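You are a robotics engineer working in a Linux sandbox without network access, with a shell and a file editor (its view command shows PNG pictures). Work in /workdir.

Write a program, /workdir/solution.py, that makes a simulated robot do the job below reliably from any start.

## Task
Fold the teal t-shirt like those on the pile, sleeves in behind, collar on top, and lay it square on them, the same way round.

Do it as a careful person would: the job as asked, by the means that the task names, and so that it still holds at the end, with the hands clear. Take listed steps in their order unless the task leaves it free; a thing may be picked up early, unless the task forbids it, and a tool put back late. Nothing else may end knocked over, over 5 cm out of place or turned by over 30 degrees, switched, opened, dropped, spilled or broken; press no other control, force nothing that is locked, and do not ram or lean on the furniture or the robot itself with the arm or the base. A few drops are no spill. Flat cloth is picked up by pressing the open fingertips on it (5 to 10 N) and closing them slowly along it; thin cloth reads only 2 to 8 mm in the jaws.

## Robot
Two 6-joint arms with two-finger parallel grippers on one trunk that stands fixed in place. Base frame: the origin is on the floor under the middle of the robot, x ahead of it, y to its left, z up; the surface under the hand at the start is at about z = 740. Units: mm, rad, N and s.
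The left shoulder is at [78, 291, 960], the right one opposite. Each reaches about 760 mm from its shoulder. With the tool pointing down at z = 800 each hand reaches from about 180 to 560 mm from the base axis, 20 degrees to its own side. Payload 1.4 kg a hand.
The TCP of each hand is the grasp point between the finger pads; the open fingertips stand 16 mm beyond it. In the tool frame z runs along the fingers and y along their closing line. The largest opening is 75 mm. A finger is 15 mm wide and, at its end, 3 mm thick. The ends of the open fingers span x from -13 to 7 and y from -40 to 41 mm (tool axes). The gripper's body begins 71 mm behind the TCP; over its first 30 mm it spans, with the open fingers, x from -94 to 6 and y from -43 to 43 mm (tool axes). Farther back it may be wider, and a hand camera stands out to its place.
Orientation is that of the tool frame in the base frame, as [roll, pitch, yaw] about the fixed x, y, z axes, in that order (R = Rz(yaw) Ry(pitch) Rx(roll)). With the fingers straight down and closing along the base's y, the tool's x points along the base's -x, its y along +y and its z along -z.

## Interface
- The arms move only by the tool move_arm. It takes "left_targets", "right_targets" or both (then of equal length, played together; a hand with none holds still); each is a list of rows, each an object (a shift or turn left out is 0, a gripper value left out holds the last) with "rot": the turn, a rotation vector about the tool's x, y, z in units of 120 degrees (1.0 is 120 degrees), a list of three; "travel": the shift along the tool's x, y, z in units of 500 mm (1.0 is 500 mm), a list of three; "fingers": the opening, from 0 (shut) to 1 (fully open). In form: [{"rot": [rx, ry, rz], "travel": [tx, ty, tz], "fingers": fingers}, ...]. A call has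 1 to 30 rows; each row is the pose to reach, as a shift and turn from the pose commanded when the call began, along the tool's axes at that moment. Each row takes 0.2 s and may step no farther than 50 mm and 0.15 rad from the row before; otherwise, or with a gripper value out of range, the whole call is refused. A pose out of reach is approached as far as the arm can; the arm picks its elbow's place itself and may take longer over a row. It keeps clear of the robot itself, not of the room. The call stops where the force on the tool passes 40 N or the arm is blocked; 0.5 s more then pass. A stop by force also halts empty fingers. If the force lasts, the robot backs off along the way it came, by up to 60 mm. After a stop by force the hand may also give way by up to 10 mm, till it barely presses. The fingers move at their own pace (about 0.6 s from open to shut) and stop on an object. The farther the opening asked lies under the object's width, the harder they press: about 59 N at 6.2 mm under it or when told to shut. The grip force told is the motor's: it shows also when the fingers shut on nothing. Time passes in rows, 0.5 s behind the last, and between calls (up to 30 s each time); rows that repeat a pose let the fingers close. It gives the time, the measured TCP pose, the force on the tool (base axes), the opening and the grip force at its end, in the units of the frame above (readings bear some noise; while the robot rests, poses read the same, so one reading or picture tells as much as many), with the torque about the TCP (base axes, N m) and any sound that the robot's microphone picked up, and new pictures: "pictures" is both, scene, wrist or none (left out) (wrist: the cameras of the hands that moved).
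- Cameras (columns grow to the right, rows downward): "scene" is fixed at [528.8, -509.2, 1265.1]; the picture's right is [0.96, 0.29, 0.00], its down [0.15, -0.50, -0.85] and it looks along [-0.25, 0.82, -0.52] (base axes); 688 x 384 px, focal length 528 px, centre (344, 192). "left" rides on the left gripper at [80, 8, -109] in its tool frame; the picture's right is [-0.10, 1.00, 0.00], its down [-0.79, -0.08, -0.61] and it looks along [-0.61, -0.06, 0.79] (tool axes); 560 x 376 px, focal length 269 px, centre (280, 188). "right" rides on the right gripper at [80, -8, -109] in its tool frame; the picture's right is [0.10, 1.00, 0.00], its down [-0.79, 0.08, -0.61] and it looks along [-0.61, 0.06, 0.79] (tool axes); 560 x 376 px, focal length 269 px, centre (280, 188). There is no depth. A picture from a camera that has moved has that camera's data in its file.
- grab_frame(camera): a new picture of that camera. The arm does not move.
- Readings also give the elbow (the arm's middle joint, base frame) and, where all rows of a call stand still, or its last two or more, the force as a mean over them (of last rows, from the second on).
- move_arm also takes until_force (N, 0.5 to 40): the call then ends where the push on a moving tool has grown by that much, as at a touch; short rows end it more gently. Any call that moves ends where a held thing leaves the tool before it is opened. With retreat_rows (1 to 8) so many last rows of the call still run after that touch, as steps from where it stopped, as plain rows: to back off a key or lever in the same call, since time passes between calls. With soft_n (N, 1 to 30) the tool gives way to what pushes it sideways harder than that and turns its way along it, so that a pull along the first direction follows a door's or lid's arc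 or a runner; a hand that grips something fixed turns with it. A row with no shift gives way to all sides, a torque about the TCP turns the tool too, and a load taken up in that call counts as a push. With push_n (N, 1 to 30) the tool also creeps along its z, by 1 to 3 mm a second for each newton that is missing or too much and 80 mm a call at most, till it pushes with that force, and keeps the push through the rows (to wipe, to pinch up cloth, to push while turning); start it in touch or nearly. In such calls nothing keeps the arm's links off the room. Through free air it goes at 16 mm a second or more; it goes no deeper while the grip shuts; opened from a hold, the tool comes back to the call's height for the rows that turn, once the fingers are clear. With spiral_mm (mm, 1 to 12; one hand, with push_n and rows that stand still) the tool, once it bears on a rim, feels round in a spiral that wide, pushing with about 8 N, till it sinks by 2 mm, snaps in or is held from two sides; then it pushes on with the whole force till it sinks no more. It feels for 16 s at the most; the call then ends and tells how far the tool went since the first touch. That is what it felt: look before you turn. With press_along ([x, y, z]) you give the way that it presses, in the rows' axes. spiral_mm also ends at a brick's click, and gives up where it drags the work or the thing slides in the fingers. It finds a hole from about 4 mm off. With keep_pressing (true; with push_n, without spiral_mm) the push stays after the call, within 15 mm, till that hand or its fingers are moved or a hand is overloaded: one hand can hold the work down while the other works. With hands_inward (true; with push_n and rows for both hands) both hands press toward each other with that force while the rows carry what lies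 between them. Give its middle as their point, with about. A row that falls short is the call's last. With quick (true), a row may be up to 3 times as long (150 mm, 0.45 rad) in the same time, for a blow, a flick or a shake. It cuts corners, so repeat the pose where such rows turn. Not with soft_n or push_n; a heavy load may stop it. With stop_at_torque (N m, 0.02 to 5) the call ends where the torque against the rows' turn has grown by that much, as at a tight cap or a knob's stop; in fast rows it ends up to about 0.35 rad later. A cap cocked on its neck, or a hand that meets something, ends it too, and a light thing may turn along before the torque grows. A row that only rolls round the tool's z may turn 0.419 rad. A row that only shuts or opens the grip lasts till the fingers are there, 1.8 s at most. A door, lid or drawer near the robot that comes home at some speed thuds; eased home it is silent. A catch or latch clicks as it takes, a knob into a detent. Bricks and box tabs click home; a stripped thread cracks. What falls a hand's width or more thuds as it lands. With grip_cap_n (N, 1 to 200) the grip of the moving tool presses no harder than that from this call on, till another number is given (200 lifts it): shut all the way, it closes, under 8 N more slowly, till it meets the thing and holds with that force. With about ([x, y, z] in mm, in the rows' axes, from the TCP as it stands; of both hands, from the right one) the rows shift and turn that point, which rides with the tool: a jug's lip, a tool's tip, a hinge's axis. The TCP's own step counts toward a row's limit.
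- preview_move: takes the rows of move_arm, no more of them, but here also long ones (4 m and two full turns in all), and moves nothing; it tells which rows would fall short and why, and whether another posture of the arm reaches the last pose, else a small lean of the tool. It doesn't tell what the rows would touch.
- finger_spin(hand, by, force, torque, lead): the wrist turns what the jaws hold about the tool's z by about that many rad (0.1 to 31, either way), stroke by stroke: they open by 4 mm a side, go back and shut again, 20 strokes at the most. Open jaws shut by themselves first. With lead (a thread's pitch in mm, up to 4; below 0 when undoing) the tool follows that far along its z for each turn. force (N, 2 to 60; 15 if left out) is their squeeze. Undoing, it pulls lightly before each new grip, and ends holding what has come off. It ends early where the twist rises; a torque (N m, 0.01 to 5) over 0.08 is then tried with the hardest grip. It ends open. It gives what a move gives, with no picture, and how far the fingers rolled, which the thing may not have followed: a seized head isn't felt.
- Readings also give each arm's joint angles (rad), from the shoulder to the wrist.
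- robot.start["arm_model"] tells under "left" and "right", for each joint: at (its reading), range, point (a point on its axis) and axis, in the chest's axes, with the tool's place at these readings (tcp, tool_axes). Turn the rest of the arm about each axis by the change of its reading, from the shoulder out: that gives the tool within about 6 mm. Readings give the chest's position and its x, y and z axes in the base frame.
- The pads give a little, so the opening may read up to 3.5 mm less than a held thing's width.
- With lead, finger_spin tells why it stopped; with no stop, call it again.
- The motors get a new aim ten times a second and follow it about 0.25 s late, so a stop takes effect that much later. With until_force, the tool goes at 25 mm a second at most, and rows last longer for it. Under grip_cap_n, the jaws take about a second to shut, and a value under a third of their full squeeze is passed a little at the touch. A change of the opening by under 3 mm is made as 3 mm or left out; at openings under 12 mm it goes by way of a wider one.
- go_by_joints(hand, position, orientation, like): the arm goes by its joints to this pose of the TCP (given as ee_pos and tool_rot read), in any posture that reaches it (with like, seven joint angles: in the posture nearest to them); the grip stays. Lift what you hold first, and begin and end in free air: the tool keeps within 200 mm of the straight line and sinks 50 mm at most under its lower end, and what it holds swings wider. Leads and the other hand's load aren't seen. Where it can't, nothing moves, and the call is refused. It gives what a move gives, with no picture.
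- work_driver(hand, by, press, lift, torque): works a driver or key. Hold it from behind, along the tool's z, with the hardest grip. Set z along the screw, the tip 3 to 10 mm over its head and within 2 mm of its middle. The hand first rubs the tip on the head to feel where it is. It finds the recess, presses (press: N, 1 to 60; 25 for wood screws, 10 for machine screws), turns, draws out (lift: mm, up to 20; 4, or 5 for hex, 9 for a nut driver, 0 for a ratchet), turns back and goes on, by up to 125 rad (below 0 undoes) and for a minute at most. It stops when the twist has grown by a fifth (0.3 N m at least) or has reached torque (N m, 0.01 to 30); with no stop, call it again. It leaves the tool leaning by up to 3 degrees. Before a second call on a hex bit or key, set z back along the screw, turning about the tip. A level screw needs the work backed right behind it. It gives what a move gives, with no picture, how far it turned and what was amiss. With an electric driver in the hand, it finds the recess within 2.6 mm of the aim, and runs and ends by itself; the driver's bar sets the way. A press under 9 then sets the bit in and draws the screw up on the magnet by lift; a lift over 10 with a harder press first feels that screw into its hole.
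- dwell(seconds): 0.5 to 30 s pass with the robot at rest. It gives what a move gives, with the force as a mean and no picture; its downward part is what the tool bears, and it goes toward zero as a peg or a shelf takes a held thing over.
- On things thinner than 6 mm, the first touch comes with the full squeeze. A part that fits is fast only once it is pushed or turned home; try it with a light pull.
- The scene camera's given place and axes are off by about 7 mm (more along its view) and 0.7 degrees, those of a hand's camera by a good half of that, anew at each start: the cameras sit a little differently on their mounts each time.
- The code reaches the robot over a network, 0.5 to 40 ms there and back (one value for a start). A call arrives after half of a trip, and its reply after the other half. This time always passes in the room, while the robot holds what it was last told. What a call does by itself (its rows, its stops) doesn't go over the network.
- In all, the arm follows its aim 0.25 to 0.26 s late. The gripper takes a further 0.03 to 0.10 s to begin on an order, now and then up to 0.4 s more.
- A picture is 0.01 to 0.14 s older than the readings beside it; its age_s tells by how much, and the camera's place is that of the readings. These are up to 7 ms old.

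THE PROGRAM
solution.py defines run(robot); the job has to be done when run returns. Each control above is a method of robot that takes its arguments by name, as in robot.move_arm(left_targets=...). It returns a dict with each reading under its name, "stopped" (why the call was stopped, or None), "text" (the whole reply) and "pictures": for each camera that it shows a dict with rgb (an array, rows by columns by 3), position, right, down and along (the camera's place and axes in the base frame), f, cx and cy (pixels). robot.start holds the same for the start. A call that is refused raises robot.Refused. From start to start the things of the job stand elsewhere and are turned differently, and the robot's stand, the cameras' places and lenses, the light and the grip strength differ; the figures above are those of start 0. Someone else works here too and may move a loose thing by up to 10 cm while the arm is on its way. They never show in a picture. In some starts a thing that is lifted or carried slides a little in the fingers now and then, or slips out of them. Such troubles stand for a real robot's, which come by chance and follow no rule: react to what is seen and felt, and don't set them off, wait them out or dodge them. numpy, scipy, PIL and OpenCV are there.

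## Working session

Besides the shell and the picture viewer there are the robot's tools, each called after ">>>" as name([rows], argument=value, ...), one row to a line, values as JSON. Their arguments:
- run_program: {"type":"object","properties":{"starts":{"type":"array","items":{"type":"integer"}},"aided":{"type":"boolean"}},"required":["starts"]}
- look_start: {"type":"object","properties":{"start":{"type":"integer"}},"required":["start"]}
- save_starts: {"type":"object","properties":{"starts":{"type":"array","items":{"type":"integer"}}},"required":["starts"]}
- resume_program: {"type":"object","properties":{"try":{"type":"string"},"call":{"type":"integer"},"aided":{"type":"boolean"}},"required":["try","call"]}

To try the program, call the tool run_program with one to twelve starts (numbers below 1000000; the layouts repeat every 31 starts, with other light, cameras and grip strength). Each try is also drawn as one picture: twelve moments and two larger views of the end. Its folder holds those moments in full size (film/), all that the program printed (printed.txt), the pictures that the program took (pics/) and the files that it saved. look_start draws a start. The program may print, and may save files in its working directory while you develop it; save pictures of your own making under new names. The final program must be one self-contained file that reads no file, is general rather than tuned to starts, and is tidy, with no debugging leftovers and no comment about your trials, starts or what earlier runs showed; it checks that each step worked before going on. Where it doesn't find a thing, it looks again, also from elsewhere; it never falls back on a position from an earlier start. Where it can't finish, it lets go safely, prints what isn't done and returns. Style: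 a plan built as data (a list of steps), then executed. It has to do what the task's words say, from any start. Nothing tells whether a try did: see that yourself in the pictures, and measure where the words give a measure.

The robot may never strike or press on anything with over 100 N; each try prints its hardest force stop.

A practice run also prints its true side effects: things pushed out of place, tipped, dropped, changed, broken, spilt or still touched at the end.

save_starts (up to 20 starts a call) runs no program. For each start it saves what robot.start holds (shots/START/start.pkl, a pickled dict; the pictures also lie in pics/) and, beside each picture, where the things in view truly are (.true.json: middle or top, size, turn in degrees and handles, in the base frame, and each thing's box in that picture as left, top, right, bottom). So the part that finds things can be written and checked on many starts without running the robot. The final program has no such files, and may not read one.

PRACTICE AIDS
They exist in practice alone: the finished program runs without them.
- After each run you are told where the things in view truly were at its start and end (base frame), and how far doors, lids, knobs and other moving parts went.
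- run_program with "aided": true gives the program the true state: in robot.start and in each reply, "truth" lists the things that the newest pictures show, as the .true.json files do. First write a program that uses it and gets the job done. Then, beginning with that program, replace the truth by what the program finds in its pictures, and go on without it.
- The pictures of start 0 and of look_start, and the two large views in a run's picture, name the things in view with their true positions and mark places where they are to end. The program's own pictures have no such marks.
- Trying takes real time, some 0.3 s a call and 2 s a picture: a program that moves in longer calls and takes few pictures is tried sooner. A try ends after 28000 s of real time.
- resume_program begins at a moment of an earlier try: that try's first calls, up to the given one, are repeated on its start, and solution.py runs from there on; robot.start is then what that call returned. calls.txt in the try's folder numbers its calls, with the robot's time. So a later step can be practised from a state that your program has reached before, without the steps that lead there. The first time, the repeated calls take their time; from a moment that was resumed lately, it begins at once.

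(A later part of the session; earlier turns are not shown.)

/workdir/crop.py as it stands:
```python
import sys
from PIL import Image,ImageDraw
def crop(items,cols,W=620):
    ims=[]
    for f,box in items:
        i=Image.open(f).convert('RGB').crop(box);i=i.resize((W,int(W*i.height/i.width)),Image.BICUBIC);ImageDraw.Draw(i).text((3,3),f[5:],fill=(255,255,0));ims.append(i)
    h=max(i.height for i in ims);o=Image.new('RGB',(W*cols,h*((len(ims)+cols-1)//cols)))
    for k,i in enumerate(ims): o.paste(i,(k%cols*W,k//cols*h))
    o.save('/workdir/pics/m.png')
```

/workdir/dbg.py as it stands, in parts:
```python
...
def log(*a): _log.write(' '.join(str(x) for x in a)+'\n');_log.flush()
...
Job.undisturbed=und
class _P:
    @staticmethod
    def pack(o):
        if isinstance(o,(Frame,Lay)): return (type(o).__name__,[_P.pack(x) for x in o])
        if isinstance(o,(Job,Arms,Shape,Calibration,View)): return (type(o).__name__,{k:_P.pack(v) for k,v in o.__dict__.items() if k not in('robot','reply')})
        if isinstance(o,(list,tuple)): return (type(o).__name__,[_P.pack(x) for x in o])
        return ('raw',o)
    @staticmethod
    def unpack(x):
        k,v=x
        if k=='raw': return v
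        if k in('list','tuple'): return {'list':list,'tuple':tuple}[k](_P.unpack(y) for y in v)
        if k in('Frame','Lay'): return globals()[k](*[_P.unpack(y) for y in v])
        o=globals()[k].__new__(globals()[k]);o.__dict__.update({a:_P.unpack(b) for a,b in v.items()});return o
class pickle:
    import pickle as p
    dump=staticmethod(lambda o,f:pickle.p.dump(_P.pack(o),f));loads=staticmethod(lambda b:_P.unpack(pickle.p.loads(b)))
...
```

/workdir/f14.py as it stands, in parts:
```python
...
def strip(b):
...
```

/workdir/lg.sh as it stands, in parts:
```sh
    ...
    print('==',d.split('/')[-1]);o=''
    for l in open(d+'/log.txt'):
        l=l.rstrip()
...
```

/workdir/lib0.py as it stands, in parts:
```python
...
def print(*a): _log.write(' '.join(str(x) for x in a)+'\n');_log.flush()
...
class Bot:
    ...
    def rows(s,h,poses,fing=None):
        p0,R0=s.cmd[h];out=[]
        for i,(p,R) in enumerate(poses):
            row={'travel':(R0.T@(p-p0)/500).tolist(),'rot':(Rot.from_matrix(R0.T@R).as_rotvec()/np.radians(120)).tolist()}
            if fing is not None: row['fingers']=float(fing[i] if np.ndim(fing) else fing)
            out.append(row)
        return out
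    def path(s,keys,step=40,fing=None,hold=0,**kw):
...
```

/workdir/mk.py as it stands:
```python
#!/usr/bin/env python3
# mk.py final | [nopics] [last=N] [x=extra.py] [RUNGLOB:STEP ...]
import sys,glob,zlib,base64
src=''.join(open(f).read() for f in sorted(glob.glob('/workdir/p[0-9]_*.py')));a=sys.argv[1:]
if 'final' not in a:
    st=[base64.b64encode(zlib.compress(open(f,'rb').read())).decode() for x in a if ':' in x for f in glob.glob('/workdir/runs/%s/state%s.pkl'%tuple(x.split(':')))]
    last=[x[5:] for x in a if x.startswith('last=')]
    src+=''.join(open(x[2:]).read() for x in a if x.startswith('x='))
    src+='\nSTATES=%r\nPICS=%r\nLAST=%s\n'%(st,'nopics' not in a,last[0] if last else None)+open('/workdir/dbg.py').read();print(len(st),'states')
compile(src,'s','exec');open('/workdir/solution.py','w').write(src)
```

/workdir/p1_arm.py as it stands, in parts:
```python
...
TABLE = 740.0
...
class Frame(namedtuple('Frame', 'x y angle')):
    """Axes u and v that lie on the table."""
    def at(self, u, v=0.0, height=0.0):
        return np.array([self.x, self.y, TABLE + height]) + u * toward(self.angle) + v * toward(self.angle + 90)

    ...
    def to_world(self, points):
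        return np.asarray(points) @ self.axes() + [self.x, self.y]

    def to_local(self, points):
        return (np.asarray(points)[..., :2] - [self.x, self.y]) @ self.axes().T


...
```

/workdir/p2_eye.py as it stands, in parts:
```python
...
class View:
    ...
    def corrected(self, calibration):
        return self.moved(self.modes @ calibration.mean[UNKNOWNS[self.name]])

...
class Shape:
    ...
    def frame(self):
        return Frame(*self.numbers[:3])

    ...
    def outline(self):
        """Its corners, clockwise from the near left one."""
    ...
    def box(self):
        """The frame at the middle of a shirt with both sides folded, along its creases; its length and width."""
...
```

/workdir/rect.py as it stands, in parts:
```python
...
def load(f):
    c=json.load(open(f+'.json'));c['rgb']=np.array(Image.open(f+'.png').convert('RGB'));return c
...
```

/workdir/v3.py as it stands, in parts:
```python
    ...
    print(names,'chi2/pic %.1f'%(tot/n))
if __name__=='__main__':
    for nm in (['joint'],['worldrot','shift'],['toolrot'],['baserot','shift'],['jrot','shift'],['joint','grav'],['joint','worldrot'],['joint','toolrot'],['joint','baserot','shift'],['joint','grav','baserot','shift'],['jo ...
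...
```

View /workdir/pics/m.png

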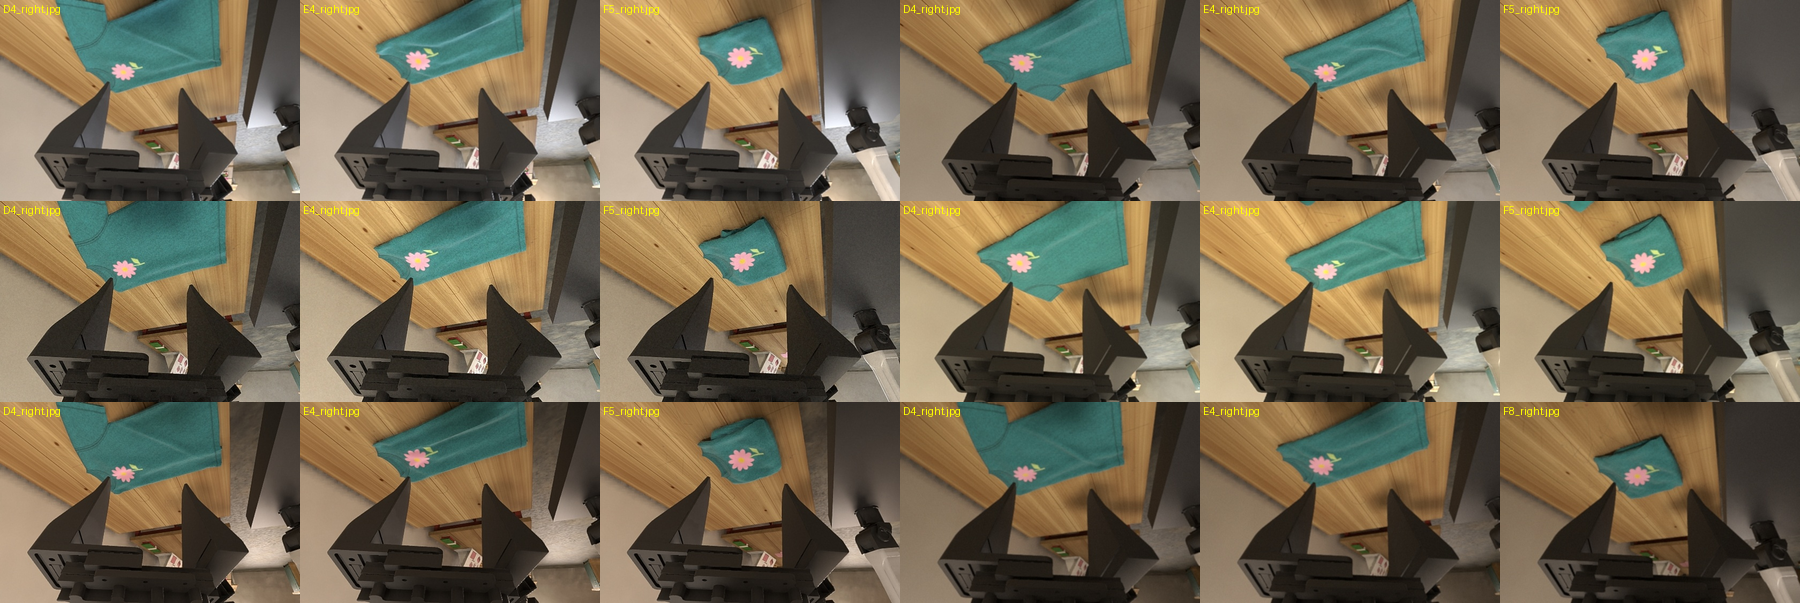

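```bash
cd /workdir
cat > ld.py <<'E'
import glob,os,sys,pickle as pk,re
exec(''.join(open(f).read() for f in sorted(glob.glob('/workdir/p[0-9]_*.py'))))
_s=open('/workdir/dbg.py').read();exec(_s[_s.index('class _P:'):_s.index('class pickle:')])
np.set_printoptions(linewidth=200,suppress=True,precision=1)
def loadp(f): return _P.unpack(pk.load(open(f,'rb')))
def num(f): return int(re.search(r'[A-Z](\d+)[_.]',f.split('/')[-1])[1])
def runs(g): return [d for x in g.split(',') for d in sorted(glob.glob('/workdir/runs/'+x+('*' if 'start' not in x else '')),key=lambda d:(d.split('/')[-1][:3],int(d.split('start')[-1])))]
E
cat > tv.py <<'E'
from ld import *
def ortho(v,cal,im,fr,hu,hv,z,s):
    pl,ax=v.corrected(cal);U,V=np.meshgrid(np.arange(hu,-hu,-s),np.arange(hv,-hv,-s),indexing='ij');P=fr.to_world(np.stack([U,V],-1))
    d=(np.dstack([P,0*U+z])-pl)@ax;uv=d[...,:2]/d[...,2:]*v.focal+v.centre-.5
    return cv2.remap(im,uv[...,0].astype('f4'),uv[...,1].astype('f4'),cv2.INTER_CUBIC),V
def tile(d,st,s=1.3,H=250,k=-1):
    fs=sorted(glob.glob(f'{d}/fit_{st}*.pkl'),key=num)
    if not fs: return None
    f=fs[k];views,guess,cal,others,sh=loadp(f);n=num(f);two=len(sh.lay.folded)==2
    fr=sh.box()[0] if two else Frame(*sh.frame.at(225,-85*sum(sh.lay.folded))[:2],sh.frame.angle);hv=135 if two else 200 if sh.lay.folded else 280
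    small=sh.numbers[3]>100
    if small: s=s*150/H;H=150
    last={v.name:v for v in views};o={c:ortho(v,cal,cv2.imread(f'{d}/{st}{n}_{c}.jpg'),fr,H,hv,TABLE+sh.lay.print_height*.8,s) for c,v in last.items() if c!='scene' and os.path.exists(f'{d}/{st}{n}_{c}.jpg')}
    im=o['right'][0]
    if 'left' in o:
        g=lambda x:cv2.dilate((np.ptp(x,axis=2)<22).astype('u1')&(x.max(2)<70),np.ones((5,5)))>0
        L,V=o['left'];im=np.where((((V>0)&~g(L))|g(im))[...,None],L,im)
    im=np.ascontiguousarray(np.clip(im*(125/np.percentile(im[...,1],60)),0,255).astype('u1'))
    for u,v in fr.to_local(sh.outline()): cv2.circle(im,(int((hv-v)/s),int((H-u)/s)),2,(0,0,255),-1)
    cv2.putText(im,d.split('/')[-1].replace('start','')+' '+st+(' %.0fx%.0f'%sh.box()[1:] if two else ''),(2,12),0,.45,(255,255,255),1);return im
if __name__=='__main__':
    T=[t for d in runs(sys.argv[1]) for st in sys.argv[2] for t in [tile(d,st,float(sys.argv[3]) if len(sys.argv)>3 else 1.5)] if t is not None];rows=[[]]
    for t in T:
        if sum(x.shape[1] for x in rows[-1])+t.shape[1]>1700: rows.append([])
        rows[-1].append(t)
    h=min(t.shape[0] for t in T);rows=[np.hstack([t[:h] for t in r]) for r in rows];W=max(r.shape[1] for r in rows)
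    cv2.imwrite('/workdir/pics/m.png',np.vstack([np.pad(r,((0,0),(0,W-r.shape[1]),(0,0))) for r in rows]))
E
cat > sl.py <<'E'
from ld import *
for d in runs(sys.argv[1]):
    print('==',d.split('/')[-1]);st='';o=''
    for l in open(d+'/log.txt'):
        l=l.strip()
        if l.startswith('STEP'): st=l[5];closed=False;continue
        if st not in sys.argv[2] and 'FAILED' not in l and 'NOTE' not in l: continue
        g=re.findall(r' g([\d.]+)',l)
        if l.startswith('c') and g:
            if float(g[0])<12 and not closed: print(' ',st,re.sub(r' lag \S+','',l.split('|',1)[1]))
            closed=float(g[0])<12
            if 'TIGHT' in l: print('  ',l[:150])
        elif l.startswith(('locate','NOTE','FAILED','undisturbed F')) or l.startswith('truth') and len(sys.argv)>3: print(' ',st,re.sub(r' +',' ',l)[:220])
E
python3 tv.py 046_start4,046_start8,046_start9,046_start14,046_start16,046_start23 DEF; python3 sl.py 046_start4,046_start8,046_start9,046_start14,046_start16,046_start23 DEF
```

```text
== 046_start4
  D locate 2 [ 241.5 -134.6 7.8 -0. 88. 88. -0.1 88. 88. ] m0.97
  D  l 632,4,747,6,42,-4 F-4,2,6 g3.3 | r 260,-39,743,7,-10,0 F3,-0,15 g4.4
  D locate 3 [224.5 26.6 -0.8 5.9 89.7 86.3 2.6 88. 88. ] m0.94
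  E  r 627,-66,747,-0,33,2 F-4,-2,6 g2.9 | l 251,-66,742,0,-11,-2 F1,2,9 g3.1
  E locate 3 [214.8 2.9 0.9 9.5 102.7 93.8 9.5 88.6 95.1] m0.93 box [442.4 9.7 -0.1 436.6 190.1]
  F  l 433,79,745,-89,37,1 F-3,2,10 g4.2 | r 436,-56,749,91,38,-2 F-3,-2,11 g4.6
  F locate 3 [ 58.2 6.1 0.1 209. 98.2 117.3 207.7 99.2 107.9] m0.90 box [385.3 8.6 1.3 237.7 211.3]
== 046_start8
  D locate 2 [201.7 53.3 9.1 -0.1 88. 88. -0. 88. 88. ] m0.97
  D  r 619,32,747,10,40,3 F-2,-1,6 g3.2 | l 243,-31,743,12,-19,-3 F2,4,12 g4.0
  D locate 3 [219.5 -29.8 3.1 2.4 88. 88. 7.7 83.6 90.7] m0.91
  E  l 616,80,744,3,28,-1 F-5,2,8 g4.0 | r 240,66,741,2,-17,1 F-0,-2,10 g3.8
  E locate 3 [218.1 -1.7 1.6 4. 88.8 84. 16.4 97.8 100. ] m0.90 box [446.3 -1.5 1.2 435.8 185.3]
  F  l 436,62,747,-89,38,1 F-3,3,12 g4.9 | r 438,-68,745,91,38,-1 F-3,-2,10 g4.1
  F locate 3 [ 63.9 -7.6 2.4 215.4 89.2 100.5 204.5 105.2 131.2] m0.88 box [392. -5.6 0.6 236.2 213. ]
== 046_start9
  D locate 2 [ 218.7 -112.4 -0. -0.1 88. 88. -0. 88. 88. ] m0.97
  D  l 623,-27,744,-1,42,-3 F-5,4,7 g3.6 | r 250,-20,741,-1,-12,1 F2,0,11 g4.3
  D locate 3 [222.2 20.9 -1.1 7.7 96.4 92.6 4.7 88. 88. ] m0.95
  E  r 621,-75,744,-0,33,2 F-1,-0,4 g3.3 | l 248,-72,740,-0,-12,-1 F-0,2,8 g3.6
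  E locate 3 [219.8 -9.3 0.8 7.3 102.6 100.9 8.8 89.1 90.7] m0.91 box [446.8 -0.3 0.5 437.9 191.6]
  F  l 437,69,743,-89,37,1 F-3,2,11 g4.3 | r 438,-70,745,91,37,-1 F-4,-2,10 g4.6
  F locate 3 [ 69.8 -16.9 2.5 205.6 104. 114.7 205.9 87.9 101.2] m0.88 box [395.1 4.4 2.1 240.3 203.9]
== 046_start14
  D locate 2 [232.9 116.7 -1.4 -0. 88. 88. -0. 88. 88. ] m0.95
  D  r 636,19,748,-0,47,4 F-4,-3,5 g2.8 | l 262,24,741,-1,-9,-1 F3,1,13 g4.0
  D locate 3 [219.9 -33. 2.7 2.6 88. 88. 2.8 91. 87.5] m0.92
  E  l 621,73,747,2,34,-2 F-1,0,7 g4.0 | r 248,62,742,2,-13,2 F0,-2,8 g3.2
  E locate 3 [210.9 -8.4 0.8 5.4 82.2 93.1 9.9 100.9 90.2] m0.88 box [437.8 -9.4 2.2 438.5 183.2]
  F  l 432,52,748,-89,39,2 F-3,3,11 g4.4 | r 431,-74,746,90,37,-1 F-5,-3,12 g4.8
  F locate 3 [ 61.2 -3.2 0.9 208.2 82.4 110.4 211.2 111.4 107.3] m0.80 box [389.1 -4.7 4.8 236.8 205.8]
== 046_start16
  D locate 2 [ 260.9 -169.2 24.4 -0.1 88. 88. -0.1 88. 88. ] m0.92
  D  l 589,74,743,24,25,-2 F-4,2,7 g3.4 | r 246,-68,744,24,-12,2 F0,-1,15 g4.2
  D locate 3 [231.5 40. -1.9 -0.2 74.4 83.2 7.3 88. 88. ] m0.91
  E  r 633,-60,746,-1,33,2 F-6,-3,6 g3.4 | l 258,-54,741,-1,-9,-2 F1,1,10 g4.2
  E locate 3 [225.2 16.6 -1.5 -0.7 81.7 93.5 8.8 91.4 87.6] m0.90 box [450.2 10. -0.5 442. 177.1]
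  F  l 451,72,745,-92,37,3 F-3,2,9 g4.2 | r 444,-49,749,89,39,-1 F-2,-3,12 g6.1
  F locate 3 [ 74.5 10.4 0.7 213.3 91.3 105.4 208.2 97.2 111.9] m0.84 box [402.9 11.5 0.7 235.3 202.9]
== 046_start23
  D locate 2 [223.4 -73.3 13.2 0. 88. 88. -0.1 88. 88. ] m0.91
  D  l 591,108,743,13,21,-1 F-5,2,7 g4.1 | r 226,29,745,12,-25,1 F-1,-2,10 g4.4
  D locate 3 [230.9 51.5 -1. 2.6 72.5 91.6 8.7 88. 88. ] m0.90
  E  r 634,-43,744,-1,34,2 F-1,-0,7 g4.1 | l 258,-41,742,0,-9,-2 F1,2,11 g3.7
  E locate 3 [222. 32.9 0.9 2.1 80.1 89.7 11. 88.4 103.7] m0.86 box [448.3 30.8 0.5 439.4 180.9]
  F  l 444,95,746,-89,38,2 F-4,1,11 g4.1 | r 447,-29,747,91,38,-2 F-2,-2,11 g2.6
  F NOTE 44 ["right hand out of reach, approached as far as the arm can: row 1 (row 1: the arm can't take that pose from this posture; short by 0.0 mm and 0.087 rad)"]
  F locate 3 [216.6 21.8 2.6 26.3 95.2 85.7 32.3 87.2 105.7] m0.89 box [454.2 29.8 0.7 416.9 186.9]
  F  l 433,96,746,-87,39,2 F-4,2,11 g4.1 | r 447,-34,745,93,37,-3 F-1,-2,9 g3.7
  F locate 3 [ 72.7 16.8 2.7 198.5 99.7 107.8 202.4 88.8 104.3] m0.88 box [395.3 35.8 1.9 245.6 200.3]
```

View /workdir/pics/m.png

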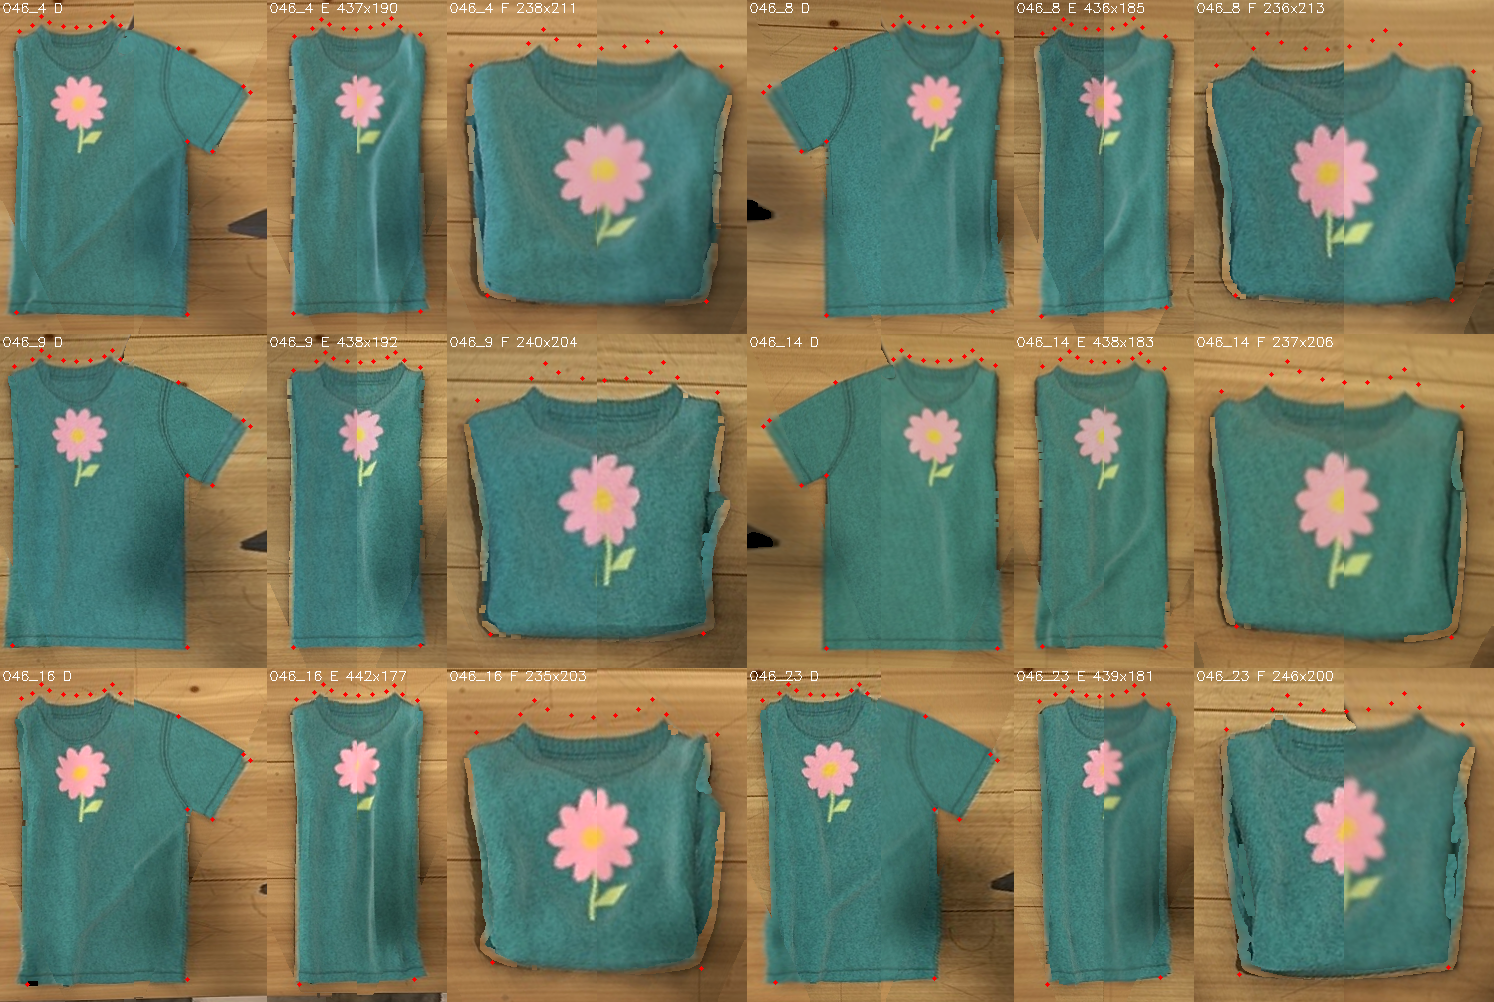

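```bash
cd /workdir && for s in 4 8 9 14 16 23; do grep -E "truth" runs/046_start$s/log.txt | tail -2 | sed 's/.*ext/ext/'; done; python3 - <<'P'
from ld import *
from crop import crop
it=[]
for d in runs('046_start4,046_start8,046_start9,046_start16'):
    n=max(map(num,glob.glob(d+'/F*_right.jpg')))
    it+=[(d[9:]+f'/F{n}_{c}.jpg',(170,0,390,190)) for c in('left','right')]
crop(it,4,420)
P
```

```text
ext [[222, 101], [232, -91], [630, -92], [636, 102]] neck 643,3,742 top 764.0 | piles 429,-439,22 437,-431,20
ext [[268, -85], [472, -103], [477, 117], [271, 101]] neck 490,0,742 top 775.0 | piles 429,-439,22 437,-431,20
ext [[220, 86], [240, -104], [639, -98], [632, 98]] neck 648,13,742 top 765.0 | piles 394,-436,28 400,-432,26
ext [[275, 83], [273, -100], [484, -111], [473, 110]] neck 491,15,742 top 774.0 | piles 394,-436,28 400,-432,26
ext [[228, 92], [230, -102], [643, -102], [641, 95]] neck 650,-12,742 top 762.0 | piles 498,-509,34 503,-504,31
ext [[275, 84], [288, -101], [495, -102], [477, 115]] neck 500,-3,742 top 776.0 | piles 498,-509,34 503,-504,31
ext [[214, 79], [222, -111], [635, -94], [623, 95]] neck 636,5,742 top 764.0 | piles 373,-301,7 385,-292,4
ext [[272, 82], [280, -106], [483, -102], [474, 105]] neck 486,8,742 top 774.0 | piles 373,-301,7 385,-292,4
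ext [[231, 97], [243, -83], [647, -87], [644, 104]] neck 656,7,742 top 763.0 | piles 392,-545,-6 402,-548,-8
ext [[300, 100], [293, -77], [500, -82], [488, 122]] neck 504,15,742 top 775.0 | piles 392,-545,-6 402,-548,-8
ext [[225, 113], [240, -62], [628, -71], [637, 130]] neck 644,31,742 top 765.0 | piles 379,-361,-23 388,-356,-26
ext [[275, 123], [282, -61], [493, -67], [484, 145]] neck 501,38,742 top 774.0 | piles 379,-361,-23 388,-356,-26
```

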